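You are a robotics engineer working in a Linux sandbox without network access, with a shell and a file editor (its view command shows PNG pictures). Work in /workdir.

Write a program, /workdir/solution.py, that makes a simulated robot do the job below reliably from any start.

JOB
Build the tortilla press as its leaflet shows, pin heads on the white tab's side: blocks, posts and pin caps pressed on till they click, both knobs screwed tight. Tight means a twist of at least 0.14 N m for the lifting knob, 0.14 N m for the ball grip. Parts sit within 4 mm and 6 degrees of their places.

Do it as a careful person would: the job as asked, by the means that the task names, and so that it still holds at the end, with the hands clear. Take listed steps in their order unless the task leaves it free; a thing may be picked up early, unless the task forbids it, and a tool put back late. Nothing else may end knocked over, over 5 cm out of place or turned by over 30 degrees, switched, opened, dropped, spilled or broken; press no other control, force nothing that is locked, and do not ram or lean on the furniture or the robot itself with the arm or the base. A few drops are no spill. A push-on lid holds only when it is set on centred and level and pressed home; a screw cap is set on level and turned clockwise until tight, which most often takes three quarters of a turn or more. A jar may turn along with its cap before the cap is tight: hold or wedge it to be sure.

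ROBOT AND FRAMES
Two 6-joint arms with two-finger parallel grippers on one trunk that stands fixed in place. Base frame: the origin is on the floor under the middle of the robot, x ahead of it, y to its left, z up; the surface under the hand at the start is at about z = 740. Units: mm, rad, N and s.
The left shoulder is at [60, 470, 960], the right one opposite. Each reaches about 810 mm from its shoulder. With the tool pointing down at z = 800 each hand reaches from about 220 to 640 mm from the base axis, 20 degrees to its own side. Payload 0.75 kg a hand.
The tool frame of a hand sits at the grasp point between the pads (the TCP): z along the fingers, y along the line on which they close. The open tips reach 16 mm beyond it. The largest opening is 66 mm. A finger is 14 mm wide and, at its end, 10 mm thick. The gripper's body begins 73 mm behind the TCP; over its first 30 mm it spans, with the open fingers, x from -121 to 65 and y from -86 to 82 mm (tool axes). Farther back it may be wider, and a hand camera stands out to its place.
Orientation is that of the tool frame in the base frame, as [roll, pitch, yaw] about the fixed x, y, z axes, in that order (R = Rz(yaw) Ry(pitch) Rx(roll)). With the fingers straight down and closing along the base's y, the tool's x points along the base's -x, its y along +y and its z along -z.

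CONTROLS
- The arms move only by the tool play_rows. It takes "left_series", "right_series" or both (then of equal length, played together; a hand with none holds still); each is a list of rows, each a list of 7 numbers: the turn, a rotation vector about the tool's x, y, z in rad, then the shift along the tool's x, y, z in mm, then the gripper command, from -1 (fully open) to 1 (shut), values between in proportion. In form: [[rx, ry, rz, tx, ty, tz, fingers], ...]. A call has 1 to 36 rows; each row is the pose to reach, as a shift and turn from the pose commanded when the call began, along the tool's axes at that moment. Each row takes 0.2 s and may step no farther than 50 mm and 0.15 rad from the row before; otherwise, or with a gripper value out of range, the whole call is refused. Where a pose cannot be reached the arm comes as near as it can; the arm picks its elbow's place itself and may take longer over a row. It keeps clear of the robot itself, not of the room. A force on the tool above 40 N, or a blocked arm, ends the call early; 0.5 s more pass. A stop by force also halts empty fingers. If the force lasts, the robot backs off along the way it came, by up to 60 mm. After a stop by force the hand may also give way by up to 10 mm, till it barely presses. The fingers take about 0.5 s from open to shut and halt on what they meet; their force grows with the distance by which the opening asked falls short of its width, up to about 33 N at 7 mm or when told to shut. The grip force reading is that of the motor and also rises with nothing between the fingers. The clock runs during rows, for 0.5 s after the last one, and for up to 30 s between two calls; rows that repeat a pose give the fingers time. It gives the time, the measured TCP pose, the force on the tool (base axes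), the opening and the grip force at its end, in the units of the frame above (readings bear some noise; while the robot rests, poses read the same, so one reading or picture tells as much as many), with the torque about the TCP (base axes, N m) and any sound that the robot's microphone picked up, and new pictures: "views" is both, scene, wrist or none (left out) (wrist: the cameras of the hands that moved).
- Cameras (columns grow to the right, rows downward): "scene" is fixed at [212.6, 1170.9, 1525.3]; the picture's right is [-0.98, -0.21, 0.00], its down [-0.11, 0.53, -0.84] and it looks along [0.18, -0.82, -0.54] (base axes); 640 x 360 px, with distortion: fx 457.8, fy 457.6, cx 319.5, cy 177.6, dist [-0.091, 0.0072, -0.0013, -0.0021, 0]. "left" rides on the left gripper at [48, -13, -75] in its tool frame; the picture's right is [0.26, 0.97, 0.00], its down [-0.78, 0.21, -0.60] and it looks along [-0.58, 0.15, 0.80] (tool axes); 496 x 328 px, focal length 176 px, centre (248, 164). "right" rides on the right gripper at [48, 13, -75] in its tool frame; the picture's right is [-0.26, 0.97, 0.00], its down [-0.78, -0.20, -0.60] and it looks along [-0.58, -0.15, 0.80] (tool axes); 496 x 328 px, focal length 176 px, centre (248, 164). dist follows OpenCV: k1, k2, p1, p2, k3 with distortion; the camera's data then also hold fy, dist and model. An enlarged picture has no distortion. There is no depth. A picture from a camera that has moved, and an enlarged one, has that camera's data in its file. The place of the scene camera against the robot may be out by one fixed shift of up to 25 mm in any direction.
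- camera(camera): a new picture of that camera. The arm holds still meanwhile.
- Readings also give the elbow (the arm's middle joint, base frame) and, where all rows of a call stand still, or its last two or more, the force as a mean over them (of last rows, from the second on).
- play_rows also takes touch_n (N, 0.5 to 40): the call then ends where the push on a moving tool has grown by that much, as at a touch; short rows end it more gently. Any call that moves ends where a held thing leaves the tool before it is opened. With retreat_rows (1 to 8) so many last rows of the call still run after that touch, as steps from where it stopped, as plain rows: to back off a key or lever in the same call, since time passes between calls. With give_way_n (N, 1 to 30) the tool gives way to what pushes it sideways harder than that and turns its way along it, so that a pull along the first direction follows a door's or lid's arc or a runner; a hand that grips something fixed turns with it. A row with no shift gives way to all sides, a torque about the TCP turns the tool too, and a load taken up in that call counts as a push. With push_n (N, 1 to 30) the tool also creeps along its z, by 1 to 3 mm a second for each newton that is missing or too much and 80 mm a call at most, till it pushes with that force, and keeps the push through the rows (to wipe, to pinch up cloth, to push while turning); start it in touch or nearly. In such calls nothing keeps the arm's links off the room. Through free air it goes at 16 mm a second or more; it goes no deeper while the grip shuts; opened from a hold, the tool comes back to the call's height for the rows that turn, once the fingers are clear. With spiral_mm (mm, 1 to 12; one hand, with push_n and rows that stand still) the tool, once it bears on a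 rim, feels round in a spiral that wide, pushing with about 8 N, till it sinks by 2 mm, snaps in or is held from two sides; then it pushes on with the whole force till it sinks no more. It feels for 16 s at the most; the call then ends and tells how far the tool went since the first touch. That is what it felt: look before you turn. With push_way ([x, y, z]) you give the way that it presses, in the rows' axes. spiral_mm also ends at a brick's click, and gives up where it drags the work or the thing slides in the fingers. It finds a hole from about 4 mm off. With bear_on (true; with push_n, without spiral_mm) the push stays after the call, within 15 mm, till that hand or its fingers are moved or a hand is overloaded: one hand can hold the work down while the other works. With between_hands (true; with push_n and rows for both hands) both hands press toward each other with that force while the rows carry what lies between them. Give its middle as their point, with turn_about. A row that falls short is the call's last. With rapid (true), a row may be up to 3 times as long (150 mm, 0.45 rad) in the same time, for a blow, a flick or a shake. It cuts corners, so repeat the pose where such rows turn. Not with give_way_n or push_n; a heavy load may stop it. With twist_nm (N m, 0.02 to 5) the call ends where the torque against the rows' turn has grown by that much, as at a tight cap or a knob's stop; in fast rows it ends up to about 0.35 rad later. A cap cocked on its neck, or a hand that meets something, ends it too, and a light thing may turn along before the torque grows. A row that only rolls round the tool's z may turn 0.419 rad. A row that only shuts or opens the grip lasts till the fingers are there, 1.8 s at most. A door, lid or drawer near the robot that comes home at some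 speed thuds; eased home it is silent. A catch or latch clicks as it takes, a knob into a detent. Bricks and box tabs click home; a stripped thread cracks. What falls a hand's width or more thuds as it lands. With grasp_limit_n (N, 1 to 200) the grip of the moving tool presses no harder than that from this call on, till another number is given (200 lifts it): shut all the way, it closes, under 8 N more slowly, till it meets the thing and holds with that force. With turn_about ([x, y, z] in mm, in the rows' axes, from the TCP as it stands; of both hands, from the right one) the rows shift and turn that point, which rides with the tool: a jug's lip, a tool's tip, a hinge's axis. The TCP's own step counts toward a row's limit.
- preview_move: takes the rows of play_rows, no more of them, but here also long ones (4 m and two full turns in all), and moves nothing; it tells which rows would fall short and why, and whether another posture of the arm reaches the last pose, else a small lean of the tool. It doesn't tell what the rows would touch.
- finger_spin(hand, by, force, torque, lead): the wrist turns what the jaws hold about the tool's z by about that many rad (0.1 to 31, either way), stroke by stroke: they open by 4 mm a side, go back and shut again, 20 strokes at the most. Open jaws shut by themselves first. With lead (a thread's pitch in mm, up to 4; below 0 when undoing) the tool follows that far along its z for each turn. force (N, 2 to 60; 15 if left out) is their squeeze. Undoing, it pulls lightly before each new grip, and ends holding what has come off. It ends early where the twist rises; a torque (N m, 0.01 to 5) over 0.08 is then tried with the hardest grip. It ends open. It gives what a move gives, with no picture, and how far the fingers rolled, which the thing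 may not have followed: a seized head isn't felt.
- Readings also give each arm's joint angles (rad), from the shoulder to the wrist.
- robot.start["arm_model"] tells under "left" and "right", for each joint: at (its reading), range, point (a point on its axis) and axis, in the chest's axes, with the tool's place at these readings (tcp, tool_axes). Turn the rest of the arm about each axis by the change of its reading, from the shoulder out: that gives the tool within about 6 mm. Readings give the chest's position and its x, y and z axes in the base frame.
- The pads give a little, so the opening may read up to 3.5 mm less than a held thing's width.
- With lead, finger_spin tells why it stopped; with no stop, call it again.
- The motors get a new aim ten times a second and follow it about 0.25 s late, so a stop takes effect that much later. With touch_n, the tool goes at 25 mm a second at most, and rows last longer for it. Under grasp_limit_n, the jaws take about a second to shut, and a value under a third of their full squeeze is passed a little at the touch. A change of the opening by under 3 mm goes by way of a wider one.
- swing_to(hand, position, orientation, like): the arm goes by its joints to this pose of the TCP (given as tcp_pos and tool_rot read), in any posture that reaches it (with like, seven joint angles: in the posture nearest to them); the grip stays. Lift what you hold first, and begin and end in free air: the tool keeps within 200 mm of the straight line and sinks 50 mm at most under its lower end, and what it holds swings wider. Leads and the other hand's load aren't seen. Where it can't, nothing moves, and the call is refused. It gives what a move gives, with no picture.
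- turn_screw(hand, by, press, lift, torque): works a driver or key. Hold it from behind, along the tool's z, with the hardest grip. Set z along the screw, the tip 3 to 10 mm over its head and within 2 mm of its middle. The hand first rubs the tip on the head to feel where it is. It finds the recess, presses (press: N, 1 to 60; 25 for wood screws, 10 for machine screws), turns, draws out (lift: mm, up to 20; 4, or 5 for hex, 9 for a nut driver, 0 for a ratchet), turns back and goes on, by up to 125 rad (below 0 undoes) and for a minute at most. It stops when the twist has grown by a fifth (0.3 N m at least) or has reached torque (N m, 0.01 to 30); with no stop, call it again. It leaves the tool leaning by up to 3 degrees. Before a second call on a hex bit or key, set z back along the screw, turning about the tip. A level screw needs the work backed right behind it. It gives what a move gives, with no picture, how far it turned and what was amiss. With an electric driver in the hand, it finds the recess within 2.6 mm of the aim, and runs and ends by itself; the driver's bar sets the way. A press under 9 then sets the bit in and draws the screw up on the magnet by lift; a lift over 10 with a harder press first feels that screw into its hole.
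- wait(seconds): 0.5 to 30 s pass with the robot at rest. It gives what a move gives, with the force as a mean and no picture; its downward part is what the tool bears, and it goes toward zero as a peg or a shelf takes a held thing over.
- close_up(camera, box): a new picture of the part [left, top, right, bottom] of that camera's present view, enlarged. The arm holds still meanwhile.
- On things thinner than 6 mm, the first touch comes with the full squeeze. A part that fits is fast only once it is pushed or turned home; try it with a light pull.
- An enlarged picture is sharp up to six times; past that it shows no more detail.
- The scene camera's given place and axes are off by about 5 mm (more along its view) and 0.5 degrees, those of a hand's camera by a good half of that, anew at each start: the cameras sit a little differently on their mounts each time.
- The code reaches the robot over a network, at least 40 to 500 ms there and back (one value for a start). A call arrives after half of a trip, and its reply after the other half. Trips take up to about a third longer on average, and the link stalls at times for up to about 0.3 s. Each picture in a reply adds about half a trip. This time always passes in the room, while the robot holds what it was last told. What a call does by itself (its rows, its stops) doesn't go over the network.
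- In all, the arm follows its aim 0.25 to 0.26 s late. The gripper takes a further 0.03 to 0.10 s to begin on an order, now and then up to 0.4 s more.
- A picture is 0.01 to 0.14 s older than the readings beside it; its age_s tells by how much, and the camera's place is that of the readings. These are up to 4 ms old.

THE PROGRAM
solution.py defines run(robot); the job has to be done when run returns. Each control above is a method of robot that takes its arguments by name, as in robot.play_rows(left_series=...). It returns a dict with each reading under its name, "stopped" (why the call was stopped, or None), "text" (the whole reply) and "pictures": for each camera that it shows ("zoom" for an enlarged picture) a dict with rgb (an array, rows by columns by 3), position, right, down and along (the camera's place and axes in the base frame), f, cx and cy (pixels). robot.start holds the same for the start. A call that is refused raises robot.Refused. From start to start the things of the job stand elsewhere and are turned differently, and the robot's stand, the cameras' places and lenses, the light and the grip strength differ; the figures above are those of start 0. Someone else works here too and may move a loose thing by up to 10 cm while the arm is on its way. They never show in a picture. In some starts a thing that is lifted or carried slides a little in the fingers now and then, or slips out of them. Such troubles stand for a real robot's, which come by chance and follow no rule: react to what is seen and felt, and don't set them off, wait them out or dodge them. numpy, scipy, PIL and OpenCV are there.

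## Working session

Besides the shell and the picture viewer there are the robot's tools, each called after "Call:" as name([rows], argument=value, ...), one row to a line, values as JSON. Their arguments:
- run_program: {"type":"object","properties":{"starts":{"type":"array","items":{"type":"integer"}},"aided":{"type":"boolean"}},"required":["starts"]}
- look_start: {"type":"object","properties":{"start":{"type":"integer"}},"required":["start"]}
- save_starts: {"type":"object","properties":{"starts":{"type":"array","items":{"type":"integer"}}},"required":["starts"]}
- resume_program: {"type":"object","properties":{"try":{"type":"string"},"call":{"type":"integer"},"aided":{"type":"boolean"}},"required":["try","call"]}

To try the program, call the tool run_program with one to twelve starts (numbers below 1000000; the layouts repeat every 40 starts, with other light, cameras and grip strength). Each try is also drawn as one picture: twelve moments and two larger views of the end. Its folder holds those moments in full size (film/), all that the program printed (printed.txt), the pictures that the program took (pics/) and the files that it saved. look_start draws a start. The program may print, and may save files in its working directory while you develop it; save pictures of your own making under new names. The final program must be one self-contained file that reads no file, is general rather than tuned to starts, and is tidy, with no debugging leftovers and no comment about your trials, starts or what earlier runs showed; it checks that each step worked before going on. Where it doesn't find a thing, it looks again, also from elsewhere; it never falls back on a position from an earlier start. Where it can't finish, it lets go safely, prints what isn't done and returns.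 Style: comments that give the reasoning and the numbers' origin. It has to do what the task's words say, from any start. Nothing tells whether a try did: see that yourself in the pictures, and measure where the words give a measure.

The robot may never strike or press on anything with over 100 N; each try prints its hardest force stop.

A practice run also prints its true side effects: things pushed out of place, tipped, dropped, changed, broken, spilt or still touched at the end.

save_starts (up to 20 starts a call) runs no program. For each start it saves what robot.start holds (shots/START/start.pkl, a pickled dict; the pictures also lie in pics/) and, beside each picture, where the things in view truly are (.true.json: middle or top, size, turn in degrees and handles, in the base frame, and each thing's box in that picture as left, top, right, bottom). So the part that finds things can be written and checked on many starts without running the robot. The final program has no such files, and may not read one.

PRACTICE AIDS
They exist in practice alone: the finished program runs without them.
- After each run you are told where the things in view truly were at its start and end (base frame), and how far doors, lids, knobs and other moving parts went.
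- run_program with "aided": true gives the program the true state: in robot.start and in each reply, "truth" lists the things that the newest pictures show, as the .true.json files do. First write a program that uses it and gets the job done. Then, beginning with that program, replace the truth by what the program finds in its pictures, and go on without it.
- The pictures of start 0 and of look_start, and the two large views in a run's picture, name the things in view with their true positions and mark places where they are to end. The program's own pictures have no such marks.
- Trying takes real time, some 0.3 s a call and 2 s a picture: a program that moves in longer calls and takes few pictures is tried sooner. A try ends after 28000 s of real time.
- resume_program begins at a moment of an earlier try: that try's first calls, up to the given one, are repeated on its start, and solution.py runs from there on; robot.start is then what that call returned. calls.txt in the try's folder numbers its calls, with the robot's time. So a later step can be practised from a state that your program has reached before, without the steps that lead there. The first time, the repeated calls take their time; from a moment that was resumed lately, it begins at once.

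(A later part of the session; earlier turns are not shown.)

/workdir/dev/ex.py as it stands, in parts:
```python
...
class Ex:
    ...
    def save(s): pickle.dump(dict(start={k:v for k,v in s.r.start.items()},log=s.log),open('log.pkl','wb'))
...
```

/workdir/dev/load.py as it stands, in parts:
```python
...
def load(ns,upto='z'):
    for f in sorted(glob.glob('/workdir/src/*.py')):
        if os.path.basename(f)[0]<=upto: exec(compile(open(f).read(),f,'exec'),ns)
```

View /tmp/m33.png

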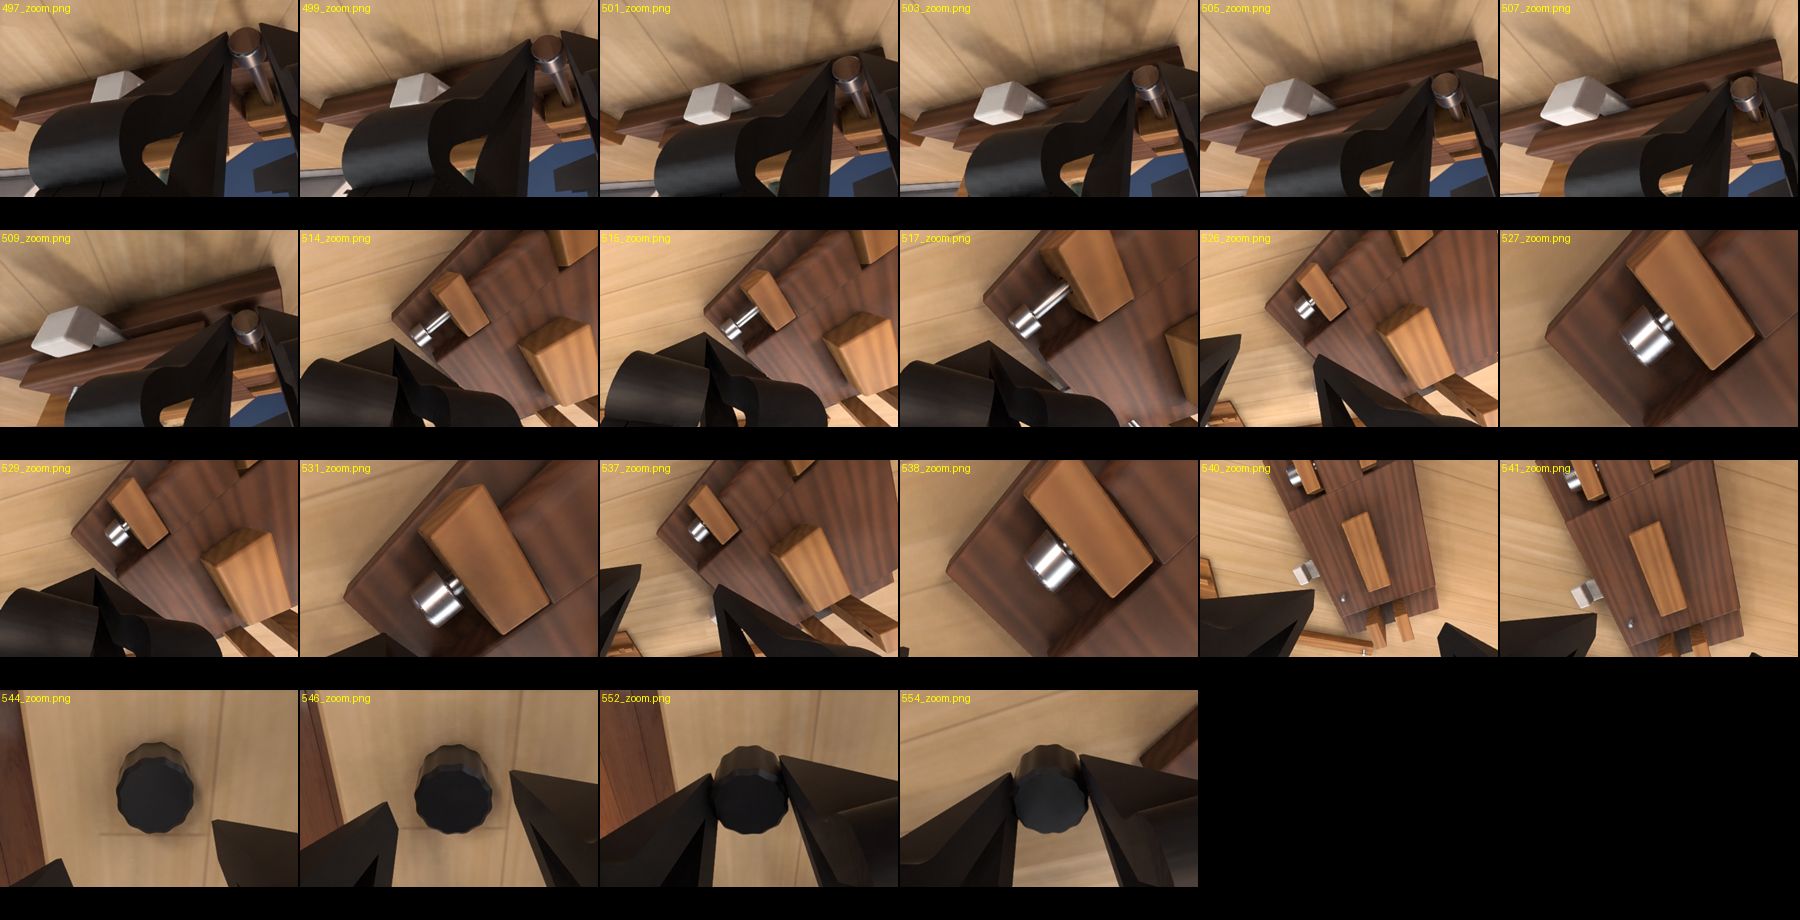

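```bash
cd /workdir; python3 - <<'E'
import glob,json,numpy as np
from PIL import Image,ImageDraw
fs=[f for f in sorted(glob.glob('runs/044_start33/pics/*.png')) if 556<=int(f.split('/')[-1][:3])<=625][:36]
print(len(fs))
W=Image.new('RGB',(6*300,((len(fs)+5)//6)*205))
for i,f in enumerate(fs):
    im=Image.open(f).convert('RGB'); im.thumbnail((298,203)); d=ImageDraw.Draw(im); d.text((2,2),f.split('/')[-1],fill=(255,255,0))
    W.paste(im,((i%6)*300,(i//6)*205))
    j=json.load(open(f[:-4]+'.json'))
    print(f[-12:],np.round(j['position']),np.round(j['along'],2),round(j['f']))
W.save('/tmp/m33.png')
E
sed -n 135,262p src/h_skills.py; sed -n 1,58p src/k_job.py
```

```text
32
559_zoom.png [290.  -2. 892.] [ 0.59 -0.16 -0.79] 714
562_zoom.png [277.   9. 896.] [ 0.46 -0.36 -0.81] 706
563_zoom.png [277.   9. 896.] [ 0.46 -0.36 -0.81] 701
567_zoom.png [305. -14. 889.] [ 0.57 -0.17 -0.8 ] 645
571_zoom.png [ 354.  146. 1052.] [ 0.56  0.08 -0.83] 334
572_zoom.png [ 354.  146. 1052.] [ 0.56  0.08 -0.83] 396
573_zoom.png [ 354.  145. 1052.] [ 0.56  0.08 -0.83] 1027
575_zoom.png [368. -20. 894.] [-0.64 -0.01 -0.76] 710
576_zoom.png [368. -20. 894.] [-0.64 -0.01 -0.76] 710
580_zoom.png [304. -14. 890.] [ 0.57 -0.17 -0.8 ] 646
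583_zoom.png [ 356.  144. 1053.] [ 0.55  0.07 -0.83] 336
584_zoom.png [ 356.  144. 1053.] [ 0.55  0.07 -0.83] 397
585_zoom.png [ 356.  144. 1053.] [ 0.55  0.07 -0.83] 1032
587_zoom.png [268. -28. 899.] [ 0.53  0.08 -0.85] 718
588_zoom.png [268. -28. 898.] [ 0.53  0.08 -0.85] 716
593_zoom.png [306. -14. 890.] [ 0.58 -0.17 -0.8 ] 644
596_zoom.png [ 357.  143. 1052.] [ 0.55  0.08 -0.83] 334
597_zoom.png [ 357.  143. 1052.] [ 0.55  0.08 -0.83] 396
598_zoom.png [ 357.  143. 1052.] [ 0.55  0.08 -0.83] 1028
600_zoom.png [269. -28. 898.] [ 0.53  0.07 -0.84] 713
601_zoom.png [269. -28. 898.] [ 0.53  0.07 -0.84] 714
605_zoom.png [306. -15. 890.] [ 0.58 -0.17 -0.8 ] 641
608_zoom.png [ 356.  144. 1052.] [ 0.55  0.08 -0.83] 336
609_zoom.png [ 356.  144. 1052.] [ 0.55  0.08 -0.83] 397
610_zoom.png [ 356.  144. 1052.] [ 0.55  0.08 -0.83] 1033
613_zoom.png [367. -21. 895.] [-0.65  0.   -0.76] 710
614_zoom.png [367. -21. 895.] [-0.65  0.   -0.76] 708
618_zoom.png [304. -16. 889.] [ 0.58 -0.17 -0.8 ] 640
621_zoom.png [ 356.  144. 1053.] [ 0.55  0.08 -0.83] 337
622_zoom.png [ 356.  144. 1053.] [ 0.55  0.08 -0.83] 398
623_zoom.png [ 356.  144. 1053.] [ 0.55  0.08 -0.83] 1038
625_zoom.png [267. -15. 900.] [ 0.54 -0.09 -0.84] 722
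        places = [shift(*drop * down) @ pads @ turn(degrees * DEG * Y) @ inv(pads) @ inv(arm.hold)
                  for drop in (0, 10, 22) for degrees in (0, 25, -25, 55, -55, 85, -85)]
        picture = arm.shoot(np.vstack([apply(arm.pose @ place, part.shape.corners) for place in places]), 5)
        guesses = [(arm.pose @ place, slack(4, 10) + spread_of(0.5, 0.3)) for place in places]
        _, fit = world.best_of(arm, part, part.shape, picture, guesses)
        if fit.support < least_support(part):
            return False
        part.place.reset(arm.mount.value @ fit.pose, spread_of(1, 2))
        return world.see(arm, part)

    def check_load(self, arm):
        if not self.see_load(arm):
            raise Trouble(f"the {arm.held.kind} can't be seen in the fingers")
        slip = own_difference(shift(z=PINCH), arm.held.place.value @ arm.hold @ shift(z=PINCH))
        if np.linalg.norm(slip[:3]) > 9 or np.linalg.norm(slip[3:5]) > 15 * DEG:
            raise Trouble(f"the {arm.held.kind} has slid in the fingers")

    def let_go(self, arm, holder=None, room=8):
        arm.held.ride_on(holder)
        arm.held = arm.load = None
        arm.set_fingers(arm.gap + room)

    def fetch(self, part, host, puts):
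        """Gets a part into a hand that can do one of these puts. Gives the hand, and the seat on
        the host as the part is turned."""
        seats = [inv(host.pose) @ put.pose for put in puts]
        for stops in range(6):
            cost, take, put, direct = self.planner.plan(part, puts, RELAY * (1 + stops))
            if np.isinf(cost):
                self.unblock(part, host, puts)
                continue
            alike = inv(take.pose) @ part.pose
            self.pick(part, take)
            if direct:
                return take.arm, seats[puts.index(put)] @ alike
            self.set_down(take.arm, put.pose @ alike)
        raise Trouble(f"the {part.kind} didn't get to the right hand")

    def unblock(self, part, host, puts):
        """Moves a loose neighbour without which a hand would get at a part."""
        things = self.world.things
        for other in sorted(things, key=lambda other: np.linalg.norm(other.middle - part.middle))[:6]:
            if other is not part and other.kind in GRIPS and other.root.kind != "base":
                self.world.things = [thing for thing in things if thing is not other]
                cost, self.world.things = self.planner.plan(part, puts, RELAY)[0], things
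                if np.isfinite(cost):
                    return self.move_aside(other, host, [], [(part.middle, 200)])
        raise Trouble(f"no hand can take the {part.kind} to its place")

    def set_down(self, arm, goal):
        part, planned = arm.load, arm.load.place.value

        def tool(above):
            return moved(goal, above * Z) @ inv(part.place.value)

        self.go(arm, tool(25))
        self.see_load(arm)
        if np.linalg.norm(own_difference(inv(planned), inv(part.place.value)) * [1, 1, 1, 40, 40, 40]) > 10:
            raise Trouble(f"the {part.kind} has slid in the fingers")
        arm.close_in(tool(8), -Z, 3.0)
        arm.glide(tool(-1), 25)
        self.let_go(arm, room=12)
        self.rise(arm, 55)
        part.place.reset(moved(goal, (part.pose - goal)[:3, 3] * [1, 1, 0]), 0 * np.eye(6))
        part.loosen([4, 4, 1], [1, 1, 4])
        self.spot(arm, part)

    def move_aside(self, part, host, puts, shun, swept=()):
        """If it can be done, the part is put down by the hand and the grip of one of these puts."""
        if np.isfinite(self.planner.plan(part, puts, RELAY)[0]):
            arm, _ = self.fetch(part, host, puts)
        else:
            take = cheapest(self.planner.takes(part))
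            if take.arm is None:
                raise Trouble(f"no hand can take the {part.kind} out of the way")
            arm = take.arm
            self.pick(part, take)
        self.set_down(arm, self.planner.aside(arm, shun, swept))

    def roll_up(self, lever):
        """Rolls a lever that has fallen on its side back onto its foot."""
        if np.isinf(self.planner.roll(lever, lever.pose)[0].cost):
            self.move_aside(lever, lever, [], [])
        take, way = self.planner.roll(lever, lever.pose)
        if np.isinf(take.cost):
            raise Trouble("there is no room to roll the lever up")
        self.grasp(lever, take)
        arm, hold, start = take.arm, inv(lever.place.value), lever.pose
        arm.follow([arm.solve(moved(start @ inv(way[0]) @ pose, 2 * Z) @ hold) for pose in way[1:14] + way[13:14]])
        self.let_go(arm, room=16)
        self.rise(arm, 60)
        lever.place.reset(start @ inv(way[0]) @ way[-1], 0 * np.eye(6))
        lever.loosen([4, 4, 1], [1, 1, 4])
        self.spot(arm, lever)

    def withdraw(self, arm):
        """After some trouble: takes a load back out of its seat, lets go of anything else, and rises."""
        fitting = arm.fitting
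        if arm.load:
            if fitting and np.linalg.norm(fitting.miss()) < fitting.lead_in + 10:
                arm.glide(moved(arm.pose, min(fitting.short() - fitting.lead_in - 10, 0) * fitting.way), 30)
        elif arm.held:
            self.let_go(arm, arm.taken_from)
        elif arm.opening < arm.gap - EMPTY:
            arm.set_fingers(arm.gap + 8)
        arm.fitting = None
        if arm.pose[2, 3] < TABLE + 150:
            self.rise(arm, 25 if arm.load else 60)

    # Fitting
    def see_work(self, arm, host, touched=False):
        """The press slides under 3 N, so after a touch it may stand anywhere near its old place."""
        if host.holder:
            self.see_work(arm, host.holder, touched)
        for shifts, degrees in ((1.5, 0.7) if touched else (0, 0), (5, 2.5), (12, 6))[:2 if host.holder else 3]:
            host.loosen([shifts, shifts, 0], [0, 0, degrees])
            # The load may hide nearly all of it.
            if self.world.see(arm, host) or self.world.in_sight(arm, host) < 100:
                return
        raise Trouble(f"the {host.kind} is not where it was", lost=host)

    def look_at(self, fitting, touched=False):
        self.see_work(fitting.arm, fitting.host, touched)
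        self.check_load(fitting.arm)

    def line_up(self, fitting, above=25):
        """Carries the load to the mouth of its seat, looking at both on the way."""
        self.go(fitting.arm, moved(fitting.tool(fitting.lead_in + 8), above * Z))
# ----------------------------------------------------------------------------------------------
# The job, in the leaflet's order
# ----------------------------------------------------------------------------------------------
FIRM = 22.0      # in N. Blocks and posts click at 4 to 12 N; a hand presses with nearly 4 N for each mm.
LAST_MOUTH = 26  # a pin's tip comes to the last hole so many mm short of home
LET_GO = 18.0    # from there on a held pin binds, so it is let go this far short


class Job:
    def __init__(self, robot):
        self.world = World(robot)
        self.hands, self.finder, self.link = Hands(self.world), Finder(self.world), self.world.link
        self.planner, self.base = self.hands.planner, self.finder.base
        # The parts that have clicked home, by their seat; pins that are home and knobs that are tight.
        self.uprights, self.caps, self.fast = {}, {}, set()
        self.surveyed = self.pressed = self.straight = self.upset = False
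        self.lost, self.slides = [], 0

    def to_do(self):
        """The steps that are not done yet: what each is called, its method and its arguments."""
        steps = [(self.surveyed, "find the parts", self.survey)]
        steps += [(k in self.uprights, f"press {kind} {k % 2 + 1} on", self.upright, k) for k, (kind, _) in enumerate(UPRIGHT_SEATS)]
        steps += [(self.fitted("disc"), "lay the disc in", self.disc),
                  (self.fitted("plate"), "lay the plate on", self.plate),
                  (self.fitted("long pin") in self.fast, "push the long pin in", self.pin, "plate"),
                  (self.fitted("knob") in self.fast, "screw the lifting knob tight", self.knob, "knob", "plate"),
                  (self.fitted("lever"), "lay the lever between the posts", self.lever),
                  (self.fitted("short pin") in self.fast, "push the short pin in", self.pin, "lever")]
        steps += [(len(self.caps) > k, f"press cap {k + 1} on", self.cap) for k in range(2)]
        steps += [(self.fitted("ball") in self.fast, "screw the ball grip tight", self.knob, "ball", "lever"),
                  (self.pressed and not self.clicks_short(), "make sure of the blocks and posts", self.press_again),
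                  (self.straight, "set plate and lever straight", self.finish)]
        return [step for done, *step in steps if not done]

    def run(self):
        failures = collections.Counter()
        while self.to_do():
            name, step, *arguments = self.to_do()[0]
            if failures[name] >= 12:
                break
            try:
                if self.upset:
                    self.recover()
                elif self.clicks_short():
                    self.press_again()
                else:
                    step(*arguments)
            except Exception as trouble:
                print(f"{name}: {trouble}")
                failures[name] += 1
                self.upset, lost = True, getattr(trouble, "lost", None)
                self.lost += [lost] * (lost not in (None, *self.lost))
                for arm in self.world.arms:
                    arm.setbacks += [arm.pose] * int(arm.pose[2, 3] < TABLE + 150)

    def stand_clear(self):
        for arm in sorted(self.world.arms, key=lambda arm: arm.pose[2, 3]):
            try:
```

View /tmp/m33.png

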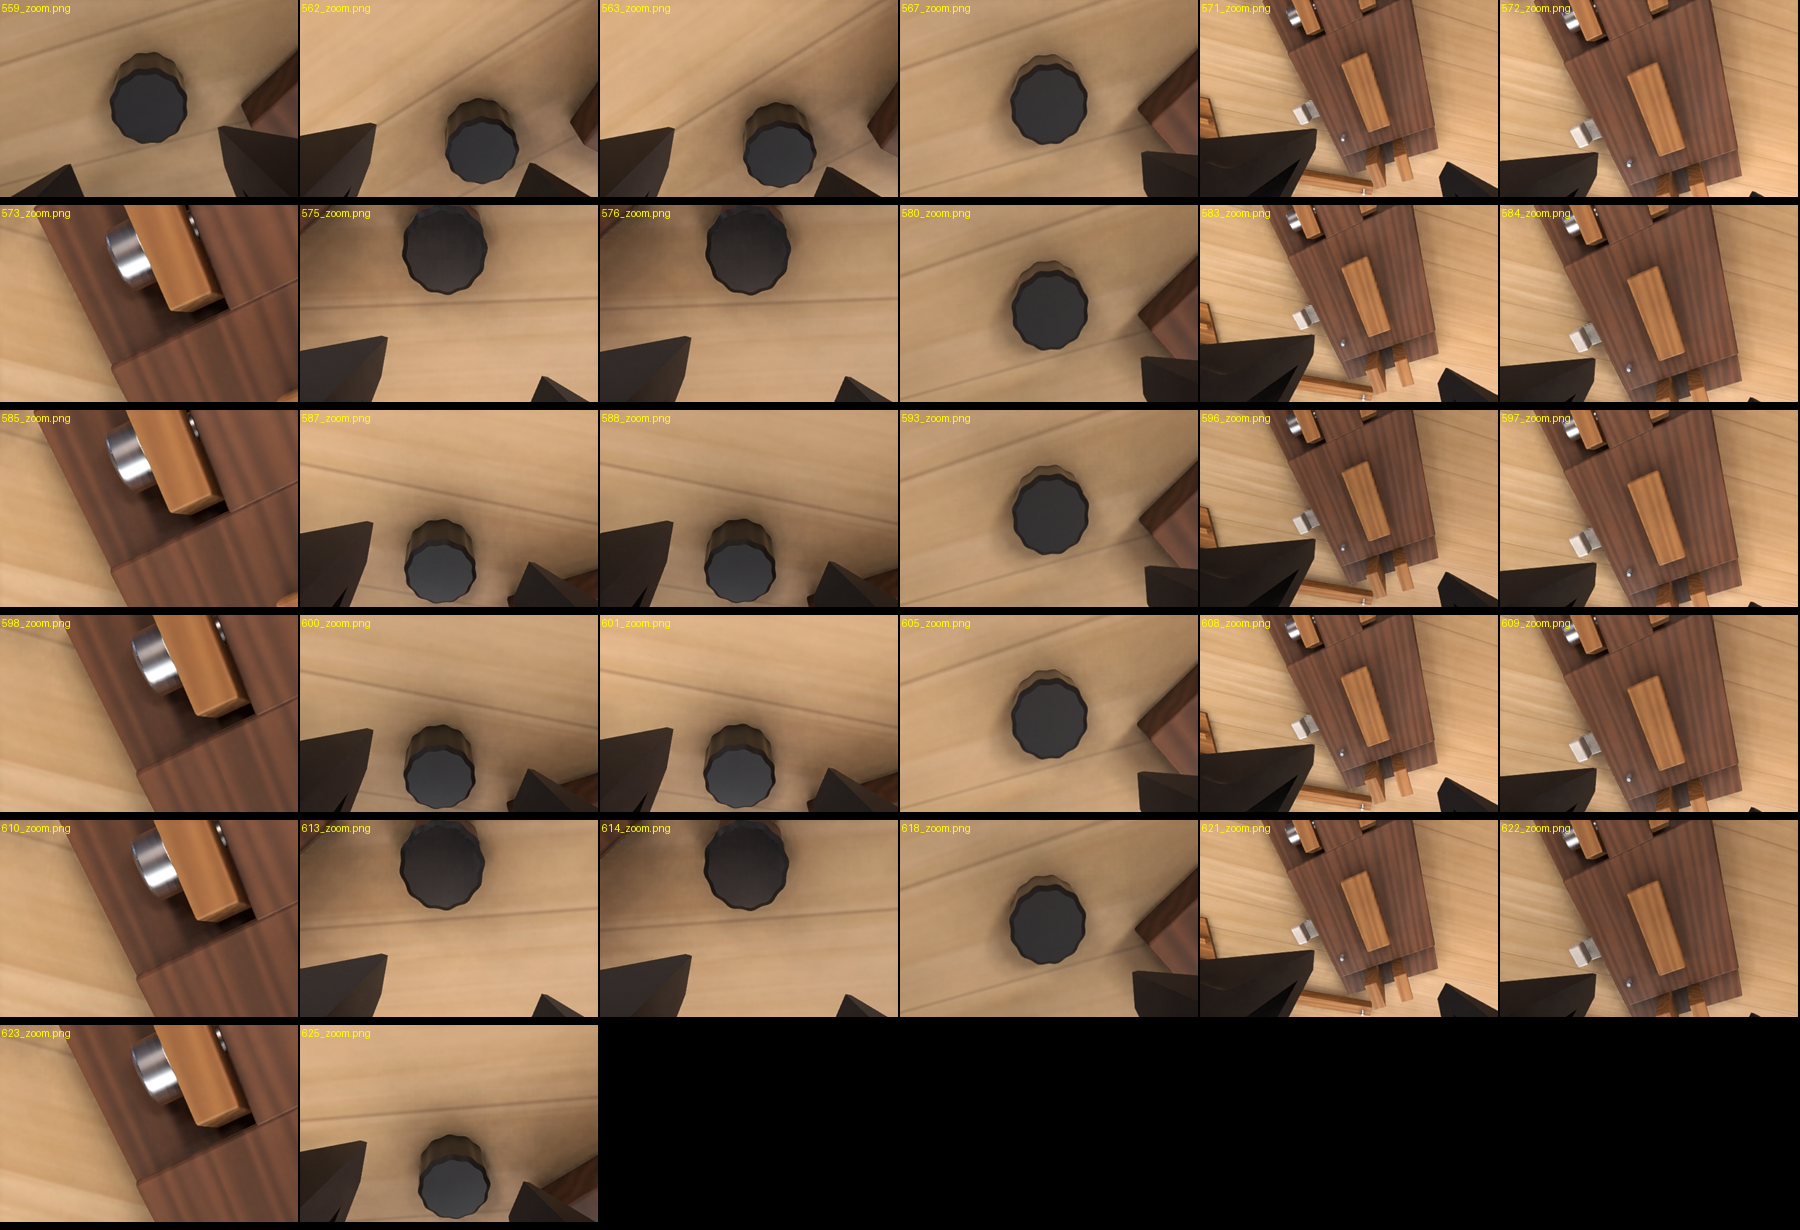

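```bash
cd /workdir; grep -n "def \|^class " src/f_world.py src/d_belief.py; sed -n '/def expect/,/def find_fingers/p' src/f_world.py | head -190
```

```text
src/f_world.py:7:def gap_between(shape, pose, others, enough):
src/f_world.py:19:def nearest(shape, pose, others, enough):
src/f_world.py:24:def least_support(thing):
src/f_world.py:30:class World:
src/f_world.py:31:    def __init__(self, robot):
src/f_world.py:36:    def other(self, arm):
src/f_world.py:39:    def all(self, kind):
src/f_world.py:43:    def obstacles(self, arm=None, skip=()):
src/f_world.py:51:    def tops(self, skip, margin):
src/f_world.py:61:        def tops(points, edges=True):
src/f_world.py:68:    def distances(self, things):
src/f_world.py:76:        def distances(points):
src/f_world.py:82:    def clearance(self, arm, tools, enough, skip=()):
src/f_world.py:93:    def travel(self, arm, goal):
src/f_world.py:113:    def park(self, arm):
src/f_world.py:119:    def blockers(self, arm, thing):
src/f_world.py:126:    def expect(self, arm, thing):
src/f_world.py:134:    def frame_up(self, arm, thing, start=None):
src/f_world.py:143:    def see(self, arm, thing, start=None):
src/f_world.py:163:    def best_of(self, arm, thing, shape, picture, guesses, riders=(), unlikely=()):
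src/f_world.py:175:    def reverses(self, arm, thing):
src/f_world.py:185:    def in_sight(self, arm, thing):
src/f_world.py:190:    def find_fingers(self, arm):
src/f_world.py:201:    def overlook(self, target, distance, arms, heading=0.0):
src/d_belief.py:4:class Belief:
src/d_belief.py:8:    def __init__(self):
src/d_belief.py:11:    def spread(self, rates):
src/d_belief.py:14:    def settle(self, rates, before, change, after):
src/d_belief.py:23:    def observe(self, rates, miss, errors):
src/d_belief.py:28:class Offset:
src/d_belief.py:31:    def __init__(self, belief, value, spread):
src/d_belief.py:37:    def nudge(self, step):
src/d_belief.py:40:    def loosen(self, spread, keep=1.0):
src/d_belief.py:45:    def reset(self, value, spread):
src/d_belief.py:49:    def follow(self, value, rates):
src/d_belief.py:55:    def upon(self, pose, rates):
src/d_belief.py:59:def relative(outer, inner):
src/d_belief.py:68:class Thing:
src/d_belief.py:71:    def __init__(self, belief, kind, pose, spread):
src/d_belief.py:77:    def shape(self):
src/d_belief.py:81:    def pose(self):
src/d_belief.py:85:    def root(self):
src/d_belief.py:89:    def middle(self):
src/d_belief.py:92:    def known(self):
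src/d_belief.py:95:    def ride_on(self, holder):
src/d_belief.py:100:    def supposed_at(self, place):
src/d_belief.py:107:    def loosen(self, shifts, degrees):
    def expect(self, arm, thing):
        """Where a thing should show in the camera's frame, the rates, and how sure that is. Its edges
        show within 0.15 mm of where they are, or 0.5 mm on steel, and its distance within 0.6 %."""
        guess, rates = relative(arm.known_eye(), thing.known())
        blur, sight = 0.5 if thing.kind in PIN_LENGTH else 0.15, np.r_[inv(guess)[:3, 3] - thing.shape.middle, 0, 0, 0]
        own = spread_of(blur / 2, blur / thing.shape.reach / DEG) + 0.006 ** 2 * np.outer(sight, sight)
        return guess, rates, self.belief.spread(rates) + own

    def frame_up(self, arm, thing, start=None):
        """A picture of what can be seen of a thing."""
        guess, _, spread = self.expect(arm, thing)
        if start is not None:
            guess, spread = inv(arm.eye) @ start, spread_of(1, 1)
        outline = Outline(arm.lens, thing.shape, guess, self.blockers(arm, thing), spacing=2)
        points = apply(arm.eye @ guess, outline.points if len(outline.points) > 3 else thing.shape.corners)
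        return arm.shoot(points, 4 + 2.5 * np.sqrt(np.trace(spread[:3, :3]) / 2))

    def see(self, arm, thing, start=None):
        """Finds a thing near where it is expected, or near a start, and learns from it."""
        picture = self.frame_up(arm, thing, start)
        guess, rates, spread = self.expect(arm, thing)
        fitting = functools.partial(Fit, [picture], thing.shape, guess, spread, self.blockers(arm, thing))
        # Stronger edges nearby can draw a wide search off, most of all from the dark plate on the dark
        # base. So narrow searches are made too.
        starts = [guess]
        if thing.kind in HINGED and isinstance(thing.holder, Thing):
            starts = [guess @ swung(thing.kind, degrees) for degrees in np.arange(-4.5, 5, 1.5)]
        elif thing.kind == "ball" and thing is arm.load and arm.fitting:
            # Only its neck shows how it has rolled between the pads.
            starts += [guess @ shift(z=BALL) @ turn(tilt) @ shift(z=-BALL) for tilt in (*ring(9 * DEG, 6), *ring(18 * DEG, 9))]
        fits = [fitting(start if start is None else inv(arm.eye) @ start)] + [fitting(pose, near=True) for pose in starts]
        fit = max(fits, key=lambda fit: fit.merit)
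        found = fit.support >= least_support(thing) and fit.surprise < 5.5
        if found:
            self.belief.settle(rates, spread, own_difference(guess, fit.pose), fit.spread)
        return found

    def best_of(self, arm, thing, shape, picture, guesses, riders=(), unlikely=()):
        """Of several (pose in the room, spread) guesses for a thing, the one that fits best: its
        index and its fit. A few edges fit anywhere, so they count for less. Riders only hide it.
        A guess whose index is among the unlikely has to fit clearly better than the others."""
        back, blockers = inv(arm.eye), self.blockers(arm, thing)
        fits = [Fit([picture], shape, back @ pose, spread,
                    blockers + [(part.shape, back @ pose @ inv(thing.pose) @ part.pose) for part in riders])
                for pose, spread in guesses]
        for fit in fits:
            fit.support *= min(fit.count / 40, 1) * (fit.surprise < 5.5)
        return max(enumerate(fits), key=lambda entry: entry[1].merit * (0.88 if entry[0] in unlikely else 1))

    def reverses(self, arm, thing):
        """But for its holes, a block or post looks the same end for end. If they show that it lies the
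        other way round than was thought, this takes note and says so."""
        flip = shift(*2 * thing.shape.middle) @ turn(np.pi * X)
        guesses = [(pose, spread_of(0.5, 1)) for pose in (thing.pose, thing.pose @ flip)]
        flipped, _ = self.best_of(arm, thing, thing.shape, self.frame_up(arm, thing), guesses, unlikely=[1])
        if flipped:
            thing.place.follow(thing.place.value @ flip, carry(flip) @ thing.place.rates)
        return flipped

    def in_sight(self, arm, thing):
        """How many mm of a thing's edges the camera should see."""
        outline = Outline(arm.lens, thing.shape, self.expect(arm, thing)[0], self.blockers(arm, thing), most=2000)
        return np.sum(4 / outline.scale)

    def find_fingers(self, arm):
```

```bash
cd /workdir; cat src/d_belief.py; sed -n '/^class Arm/,/def solve/p' src/e_arm.py | head -150; cat dev/harness.py | head -80
```

```text
# ----------------------------------------------------------------------------------------------
# What is known: a Kalman filter over the arms' errors and the poses of all things
# ----------------------------------------------------------------------------------------------
class Belief:
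    """The unknowns come in sixes. Each six belongs to an Offset, which holds its best value."""
    SIZE = 6 * 32

    def __init__(self):
        self.cover, self.offsets = np.zeros((self.SIZE, self.SIZE)), []

    def spread(self, rates):
        return rates @ self.cover @ rates.T

    def settle(self, rates, before, change, after):
        """Something that depends on the unknowns by these rates was known with the covariance
        before. A measurement changed it, and left the covariance after."""
        gain = self.cover @ rates.T @ np.linalg.inv(before)
        for offset, step in zip(self.offsets, (gain @ change).reshape(-1, 6)):
            offset.nudge(step)
        cover = self.cover - gain @ (before - after) @ gain.T
        self.cover = (cover + cover.T) / 2

    def observe(self, rates, miss, errors):
        before = self.spread(rates) + np.diag(np.square(errors))
        self.settle(rates, before, np.asarray(miss, float), 0 * before)


class Offset:
    """Six unknowns: a pose, or a value for each joint."""

    def __init__(self, belief, value, spread):
        self.belief, self.slot = belief, slice(6 * len(belief.offsets), 6 * len(belief.offsets) + 6)
        belief.offsets.append(self)
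        self.rates = np.eye(belief.SIZE)[self.slot]
        self.reset(value, spread)

    def nudge(self, step):
        self.value = nudged(self.value, step) if self.value.ndim == 2 else self.value + step

    def loosen(self, spread, keep=1.0):
        self.belief.cover[self.slot] *= keep
        self.belief.cover[:, self.slot] *= keep
        self.belief.cover[self.slot, self.slot] += spread

    def reset(self, value, spread):
        self.value = np.array(value, float)
        self.loosen(spread, keep=0.0)

    def follow(self, value, rates):
        """From now on it stands for something that depends on the unknowns by these rates."""
        change = np.eye(self.belief.SIZE)
        change[self.slot] = rates
        self.value, self.belief.cover = value, change @ self.belief.cover @ change.T

    def upon(self, pose, rates):
        return pose @ self.value, carry(self.value) @ rates + self.rates


def relative(outer, inner):
    """One (pose, rates) pair as seen from another."""
    pose = inv(outer[0]) @ inner[0]
    return pose, inner[1] - carry(pose) @ outer[1]


ROOM = (np.eye(4), np.zeros((6, Belief.SIZE)))


class Thing:
    """A part. It rides on its holder: an arm, another part, or nothing."""

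    def __init__(self, belief, kind, pose, spread):
        self.kind, self.holder, self.place = kind, None, Offset(belief, pose, spread)
        self.turned = 0.0   # how far it has been screwed on, at the most
        self.strayed = False   # whether it has had to be looked for anew

    def shape(self):
        return SHAPES[self.kind]

    @property
    def pose(self):
        return self.place.value if self.holder is None else self.holder.pose @ self.place.value

    @property
    def root(self):
        return self.holder.root if isinstance(self.holder, Thing) else self

    @property
    def middle(self):
        return apply(self.pose, self.shape.middle)

    def known(self):
        return self.place.upon(*(ROOM if self.holder is None else self.holder.known()))

    def ride_on(self, holder):
        self.place.follow(*relative(ROOM if holder is None else holder.known(), self.known()))
        self.holder = holder

    @contextlib.contextmanager
    def supposed_at(self, place):
        believed, self.place.value = self.place.value, place
        try:
            yield
        finally:
            self.place.value = believed

    def loosen(self, shifts, degrees):
        """It may have moved by so much, about its middle and along the room's axes."""
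        self.place.loosen(carried(spread_of(shifts, degrees), inv(shift(*self.middle)) @ self.pose))
class Arm:
    """Joint angles here are always those that the motors read; poses are the true ones, as far
    as the pictures have told the difference."""

    def __init__(self, link, belief, corner, side, start):
        self.link, self.corner, self.side, self.sign = link, corner, side, 1 if side == "left" else -1
        self.shoulder = np.round(start["chest position"]) + (60, 470 * self.sign, 0)
        self.q, self.opening = None, OPEN
        # The part in the fingers, the same if the arm bears it, how it was taken, what it rode on
        # before, and the seat that it is bound for.
        self.held = self.load = self.hold = self.taken_from = self.fitting = None
        self.zero = Offset(belief, np.zeros(6), np.diag(np.array([1, 1, 1, 2.5, 2.5, 2.5]) * DEG) ** 2)
        self.flex = Offset(belief, [0, -0.42, -0.44, 0, 0, 0], np.diag([0, 0.25, 0.27, 0.6, 0.5, 0]) ** 2)
        self.drift = Offset(belief, np.zeros(6), spread_of(0.8, 0.25))
        self.read(start)
        self.lens = Picture(start["pictures"][side])
        self.tint = np.zeros(2)
        self.read_mount = inv(Posture(self, self.q).tool) @ self.lens.read
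        self.mount = Offset(belief, self.read_mount, spread_of(2.5, 0.3))
        self.command, self.ways, self.trims = self.felt_command, np.ones(6, int), np.zeros((2, 6))
        self.rests, self.setbacks = 1, []

    # Where the arm is
    def angles(self, tool):
        """The joint angles that give a pose (or each of an array of them), with the elbow up and the
        wrist bent down. Out of reach, the elbow's angle says so by being straight."""
        x, y, z = np.moveaxis(tool[..., :3, 3] - WRIST * tool[..., :3, 2] - self.shoulder, -1, 0)
        upper, out = np.linalg.norm(UPPER_ARM), np.hypot(x, y)
        bend = np.arccos(np.clip((out ** 2 + z ** 2 - upper ** 2 - FOREARM ** 2) / (2 * upper * FOREARM), -1, 1))
        lean = np.arctan2(out, z) - np.arctan2(FOREARM * np.sin(bend), upper + FOREARM * np.cos(bend))
        crank, heading = np.arctan2(UPPER_ARM[0], UPPER_ARM[2]), np.arctan2(y, x)
        c, s, cos, sin = np.cos(heading), np.sin(heading), np.cos(lean + bend), np.sin(lean + bend)
        fore = np.stack([c * cos, s * cos, -sin, -s, c, 0 * c, c * sin, s * sin, cos], -1)
        R = fore.reshape(x.shape + (3, 3)) @ tool[..., :3, :3]
        return np.stack([-self.sign * heading, lean - crank, bend + crank,
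                         -self.sign * np.arctan2(R[..., 1, 2], R[..., 0, 2]), np.arccos(np.clip(R[..., 2, 2], -1, 1)),
                         -self.sign * np.arctan2(R[..., 2, 1], -R[..., 2, 0])], -1)

    def sag(self, q, force=(0, 0, 0)):
        """As Posture.sag, with the load's weight and a force that the TCP exerts."""
        posture, weight = Posture(self, q), WEIGHTS.get(self.load.kind, 0) if self.load else 0
        return posture.sag() + GIVE * posture.torques(posture.tool[:3, 3], force + weight * Z)

    def true_posture(self, q):
        return Posture(self, q + self.zero.value + self.flex.value * self.sag(q))

    def pose_at(self, q):
        return nudged(self.true_posture(q).tool, self.drift.value)

    def solve(self, tool):
"""Development harness: loads src/ as module prog, traces it, and keeps checkpoints."""
import sys,os,types,time,pickle,glob,functools,traceback
sys.path[:0]=['/workdir/dev','/workdir']
import numpy as np, cv2, load
cv2.setNumThreads(1)
np.set_printoptions(precision=2,suppress=True,linewidth=220)
P=types.ModuleType('prog'); sys.modules['prog']=P; load.load(P.__dict__)
S=types.SimpleNamespace(n=0,clock=0,log=None,truth={},now=[],world=None,depth=0,fits=[],made=[],t0=time.time())
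def log(*a):
    if S.log is None: S.log=open('trace.txt','w',buffering=1)
    print(f'{S.n:4d} {S.clock:6.1f} '+' '*S.depth+' '.join(str(x) for x in a),file=S.log)
class Proxy:
    def __init__(s,robot): s.r=robot; s.start=robot.start; s.Refused=robot.Refused; s.take(robot.start)
    def take(s,r):
        S.clock=r.get('clock',S.clock)
        if r.get('truth'):
            S.now=r['truth']
            held=[a.held.kind for a in S.world.arms if a.held] if S.world else []
            for t in r['truth']:
                key=t['name'],tuple(t['centre']); old=S.truth.get(key)
                if S.world and t['name'] in NAMES and NAMES[t['name']] not in held and (old is None and any(k[0]==key[0] for k in S.truth) or old and old['tilt']!=t['tilt']):
                    log('   truth',NAMES[t['name']],t['centre'],t['yaw'],t['tilt'],t['foot_top_z'])
                S.truth[key]=t
    def __getattr__(s,name):
        f=getattr(s.r,name)
        def call(**k):
            S.n+=1; r=f(**k); s.take(r)
            extra=[l for l in r['text'].split('\n') if l and not l.startswith(('left_','right_','clock','chest','truth','left joints allow','right joints allow'))] if 'clock' in r else []
            if extra or name not in('play_rows','close_up'): log('  >',name,{a:b for a,b in k.items() if 'series' not in a},' | '.join(extra)[:400])
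            return r
        return call
def overlay(pic,shape,poses,blockers):
    im=pic.rgb.copy()
    for pose,col in zip(poses,[(255,0,255),(0,255,0)]):
        o=P.Outline(pic,shape,pose,blockers,spacing=4 if col[0]==0 else 9,most=1500)
        for (u,v) in o.pixels: cv2.circle(im,(int(u*16),int(v*16)),10,col,-1,cv2.LINE_AA,4)
    return im
def kind_of(shape): return next((k for k,v in P.SHAPES.items() if v is shape),None) or next((t.kind for t in S.world.things if t.shape is shape),'fingers')
def trace_fits():
    enl=P.Arm.enlarge
    def enl2(self,*a,**k):
        p=enl(self,*a,**k); p.n=S.n; p.tint=self.tint; p.side=self.side; return p
    P.Arm.enlarge=enl2
    init=P.Fit.__init__
    def init2(self,pictures,shape,guess,spread,blockers=(),*a,**k):
        init(self,pictures,shape,guess,spread,blockers,*a,**k); self.args=(pictures,shape,guess,spread,blockers); S.last=self; S.made.append(self)
    P.Fit.__init__=init2
    def report(f,found,what):
        pics,shape,guess,spread,bl=f.args; kind=what.kind if what else 'fingers'; d=P.own_difference(guess,f.pose)
        log(f'fit {kind} {found} sup {f.support:.2f} sur {f.surprise:.1f} det {f.details:.2f} n {f.count} d {d[:3].round(1)} {(d[3:]/P.DEG).round(1)} sd {np.sqrt(np.diag(f.spread))[:3]} {(np.sqrt(np.diag(f.spread))[3:]/P.DEG).round(1)}')
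        os.makedirs('ov',exist_ok=True)
        for p in pics: cv2.imwrite(f'ov/{p.n:04d}_{kind.replace(" ","")}.jpg',overlay(p,shape,[guess,f.pose],bl)[...,::-1])
        S.fits.append(dict(kind=kind,pics=[(p.n,p.tint,p.side) for p in pics],guess=guess,pose=f.pose,spread=spread,found=found,support=f.support,gap=[a.gap for a in S.world.arms if a.side==pics[0].side][0],bl=[(kind_of(s),T) for s,T in bl[:1]]+[(kind_of(s),T) for s,T in bl[1:] if kind_of(s)!='fingers']))
    for name in ('see','find_fingers','best_of'):
        def wrap(f,name):
            def g(self,*a,**k):
                S.last=None; S.made=[]; r=f(self,*a,**k); what=a[1] if len(a)>1 else None
                if S.made: S.last=max(S.made,key=lambda x:x.merit)
                if name=='best_of': report(r[1],f'best {r[0]}/{len(a[4])}',what)
                elif S.last: report(S.last,'ok' if r else 'FAIL',what)
                return r
            return g
        setattr(P.World,name,wrap(getattr(P.World,name),name))
def short(x):
    if isinstance(x,P.Arm): return x.side
    if isinstance(x,P.Thing): return f'{x.kind}{x.place.slot.start//6}'
    if isinstance(x,np.ndarray) and x.shape==(4,4): return f'{x[:3,3].round(1)}z{x[:3,2].round(2)}'
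    if isinstance(x,(float,np.floating)): return f'{x:.2f}'
    if isinstance(x,(list,tuple)): return '('+' '.join(short(v) for v in x[:4])+')'
    if isinstance(x,(int,str,bool,np.bool_,np.ndarray)) or x is None: return str(x)
    return type(x).__name__
def trace(cls,*names):
    for name in names:
        if not hasattr(cls,name): continue
        def wrap(f,name):
            def g(self,*a,**k):
                log(name,short(self) if isinstance(self,P.Arm) else '',*map(short,a),*[f'{x}={short(y)}' for x,y in k.items()]); S.depth+=1
                try: r=f(self,*a,**k)
                except Exception as e: log('!!',repr(e)[:200],'' if isinstance(e,P.Trouble) else traceback.format_exc(limit=-3)); raise
                finally: S.depth-=1
```

```bash
cd /workdir; sed -n '/^class Picture/,/def sample/p' src/c_vision.py | head -70; sed -n '/^class Fit/,$p' src/c_vision.py | head -130; sed -n '/def shoot/,/def [a-df-z]/p' src/e_arm.py | head -50; sed -n 20,30p src/f_world.py; sed -n 119,126p src/f_world.py; grep -n "^def ring" -A5 src/*.py; cat runs/044_start33/pics/562_zoom.json; grep -n "spot(" src/*.py
```

```text
class Picture:
    def __init__(self, data, tint=(0.0, 0.0)):
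        self.rgb = np.asarray(data["rgb"], np.uint8)
        self.height, self.width = self.rgb.shape[:2]
        self.f, self.centre = data["f"], np.array([data["cx"], data["cy"]]) - 0.5
        self.read = frame(square(np.array([data["right"], data["down"], data["along"]]).T),
                          data["position"])
        smooth = cv2.GaussianBlur(self.rgb.astype(np.float32), (0, 0), 0.6)
        self.colours = smooth @ OPPONENT.T
        self.logs = log_colours(smooth) - np.float32([*tint, 0])
        self.steps, self.odds = None, None

    def looks(self, kind):
        """For each pixel the chance that it shows this kind of piece."""
        if self.odds is None:
            odds = {}
            for name, mean, deviations, (ab, ac, bc) in MATERIALS:
                cover = np.outer(deviations, deviations) * [[1, ab, ac], [ab, 1, bc], [ac, bc, 1]]
                whiten = np.linalg.inv(np.linalg.cholesky(cover)).astype(np.float32)
                far = (((self.logs - np.float32(mean)) @ whiten.T) ** 2) @ np.ones(3, np.float32)
                # Student's t with 9 degrees of freedom: shadows and glare lie far out.
                odds[name] = odds.get(name, 0) + np.linalg.det(whiten) / (1 + far / 9) ** 6
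            total = sum(odds.values()) + np.float32(0.02)
            self.odds = {look: sum(odds[name] for name in names) / total for look, names in LOOKS.items()}
        return self.odds[kind]

    def project(self, points):
        return self.f * points[..., :2] / np.maximum(points[..., 2:], 1.0) + self.centre

    def rays(self, pixels):
        flat = (np.asarray(pixels, float) - self.centre) / self.f
        return np.concatenate([flat, np.ones_like(flat[..., :1])], -1)

    def inside(self, pixels, margin=0):
        return ((pixels >= margin) & (pixels <= np.array([self.width, self.height]) - 1 - margin)).all(-1)

    def sample(self, image, pixels):
class Fit:
    """The pose of a shape in the camera's frame, from pictures taken at one place.

    spread is the covariance of the guess, as a shift and turn in the shape's own axes.
    The search begins at start, if that is given, and stays within a few pixels of it if near is set.
    support is the share of the visible outline that found its edge, details the same without the
    shape's main piece."""

    def __init__(self, pictures, shape, guess, spread, blockers=(), start=None, near=False):
        self.pose = guess if start is None else start
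        self.support, self.details, self.count, self.spread = 0.0, 0.0, 0, spread
        weight = np.linalg.inv(spread)
        widest = sorted(pictures, key=lambda picture: picture.f)[:1]
        if start is None:
            self.slide(widest[0], shape, spread, blockers)
        for used, span, widths in ((widest, 20, (12, 8, 5)), (pictures, 9, (4, 2.5, 1.5)),
                                   (pictures, 4, (1.5, 1.0, 0.8)))[near:]:
            self.outlines = [Outline(picture, shape, self.pose, blockers) for picture in used]
            self.outlines = [outline for outline in self.outlines if len(outline.points)]
            self.count = sum(len(outline.points) for outline in self.outlines)
            if self.count < 8:
                self.support = 0.0
                continue
            found = [o.picture.find_steps(o.pixels, o.normals, o.kinds, span) for o in self.outlines]
            offsets, appeal, strengths = (np.vstack(column) for column in zip(*found))
            rates = np.vstack([np.einsum("nk,nkj->nj", o.normals, o.rates(self.pose)) for o in self.outlines])
            trust = np.concatenate([np.where(o.outer, 1.0, 0.5) * o.worth for o in self.outlines])
            scale = np.concatenate([o.scale for o in self.outlines])
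            prior, step = own_difference(guess, self.pose), np.zeros(6)
            for width in np.repeat(widths, 3):
                # The shapes themselves are good to about 0.1 mm.
                error = np.hypot(0.5 * width, 0.1 * scale)
                misses = (offsets - (rates @ step)[:, None]) / error[:, None]
                odds = appeal * np.exp(-0.5 * (misses / 2) ** 2)
                shares = odds / (odds.sum(1, keepdims=True) + 0.1)
                worth = trust / error ** 2
                information = (rates.T * (shares.sum(1) * worth)) @ rates + weight
                step = np.linalg.solve(information, rates.T @ ((shares * offsets).sum(1) * worth) - weight @ prior)
            self.pose, self.spread = nudged(self.pose, step), np.linalg.inv(information)
            self.hits = (strengths * np.exp(-0.5 * (misses / 3) ** 2)).max(1)
            self.support = float(np.average(self.hits, weights=trust))
            minor = np.concatenate([o.piece != 0 for o in self.outlines])
            self.details = self.hits[minor].sum() / (minor.sum() + 2)
        off = own_difference(guess, self.pose)
        self.surprise = float(np.sqrt(off @ weight @ off))

    @property
    def merit(self):
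        """A crease can pass for an outline, so of two fits that are nearly as good the likelier wins."""
        return self.support * (1 + self.details / 2) * np.exp(-self.surprise ** 2 / 200) * (self.surprise < 5.5)

    def slide(self, picture, shape, spread, blockers):
        """A first, wide search: the outline slides over the picture as a whole."""
        outline = Outline(picture, shape, self.pose, blockers, most=200)
        if len(outline.points) < 8:
            return
        rates = outline.rates(self.pose).mean(0)
        pixel_spread = rates @ spread @ rates.T
        reach = int(np.clip(3 * np.sqrt(np.linalg.eigvalsh(pixel_spread)[-1]), 4, 90))
        gain = spread @ rates.T @ np.linalg.inv(pixel_spread + 0.01 * np.eye(2))
        self.pose = nudged(self.pose, gain @ outline.best_shift(reach))


def carry(T):
    """Takes a small shift and turn of one frame to that of a frame which stands at T in it."""
    R, p = T[:3, :3], T[:3, 3]
    A = np.zeros((6, 6))
    A[:3, :3] = A[3:, 3:] = R.T
    A[:3, 3:] = R.T @ np.cross(np.eye(3), p).T
    return A


def carried(spread, T):
    return carry(T) @ spread @ carry(T).T


def spread_of(shifts, degrees):
    return np.diag(np.r_[np.ones(3) * shifts, np.ones(3) * degrees * DEG] ** 2)
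    def shoot(self, points=None, margin=0.0, finest=0.2):
        """A picture of these points of the room with a margin round them, or of the whole view.
        It is not enlarged beyond finest mm to a pixel."""
        size = np.array([self.lens.width, self.lens.height], float)
        middle, share = size / 2, 1.0
        if points is not None:
            seen = apply(inv(self.eye), points)
            pixels, depth = self.lens.project(seen), np.maximum(seen[:, 2:], 30)
            room = 1.2 * margin * self.lens.f / depth
            low, high = np.clip((pixels - room).min(0), 0, size), np.clip((pixels + room).max(0), 0, size)
            share = np.clip(max(*(high - low) / size, finest * self.lens.f / np.median(depth)), 1 / 6, 1)
            middle = np.clip((low + high) / 2, share * size / 2, size - share * size / 2)
        return self.enlarge(middle - share * size / 2, share)

    def enlarge(self, corner, share):
        size = np.array([self.lens.width, self.lens.height], float)
        corners = np.r_[corner, corner + share * size].clip(0, np.r_[size, size])
        reply = self.link.call("close_up", camera=self.side, box=[float(v) for v in corners])
        picture = Picture(reply["pictures"]["zoom"], self.tint)
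        self.arrive(self.angles(picture.read @ inv(self.read_mount)))
        return picture


class Link:
    """Calls the robot and hands the readings to both arms. It also keeps count of the sounds:
    a part snaps as it clicks home, and pops if it comes loose again."""

    def __init__(self, robot):
        self.robot, self.arms, self.reply = robot, [], robot.start
        # All snaps; snaps less pops, and the most that this has come to; whether a thread has cracked.
        self.snaps, self.clicks, self.most, self.cracked = 0, 0, 0, False

    def call(self, control, **arguments):
    """The same, with the table among the others."""
    return gap_between(shape, pose, others, min(enough, (shape.skin @ pose[2, :3]).min() + pose[2, 3] - TABLE))


def least_support(thing):
    """True fits have a support of 0.62 and more, false ones up to 0.57. A pin's long, bright shank
    shows its edges less well, but on the press only its ends are seen."""
    return 0.35 if thing.kind in PIN_LENGTH and thing.root.kind != "base" else 0.58


class World:
    def blockers(self, arm, thing):
        back = inv(arm.eye)
        others = self.obstacles(arm, [thing])
        if arm.load not in (None, thing):
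            others.append((arm.load.shape, arm.load.pose))
        return [(fingers(round(arm.gap)), inv(arm.mount.value))] + [(shape, back @ pose) for shape, pose in others]

    def expect(self, arm, thing):
src/a_geom.py:134:def ring(radius, count=32, first=0.0, last=2 * np.pi):
src/a_geom.py-135-    angles = np.linspace(first, last, count + 1)
src/a_geom.py-136-    return radius * np.c_[np.cos(angles), np.sin(angles), np.zeros(count + 1)]
src/a_geom.py-137-
src/a_geom.py-138-
src/a_geom.py-139-def lathe(profile, place=np.eye(4), colour=None, sides=24, radius=0.0, creases=True):
{"position": [277.0, 8.8, 896.3], "right": [0.5258, 0.8473, -0.0749], "down": [0.7155, -0.3929, 0.5776], "along": [0.4601, -0.3573, -0.8128], "f": 705.8, "cx": 235.8, "cy": 384.2, "age_s": 0.045}src/h_skills.py:60:    def spot(self, arm, part):
src/h_skills.py:200:        self.spot(arm, part)
src/h_skills.py:228:        self.spot(arm, lever)
src/h_skills.py:338:        self.spot(arm, part)
src/k_job.py:189:                hands.spot(arm, cap)
src/k_job.py:428:        hands.spot(arm, part)
```

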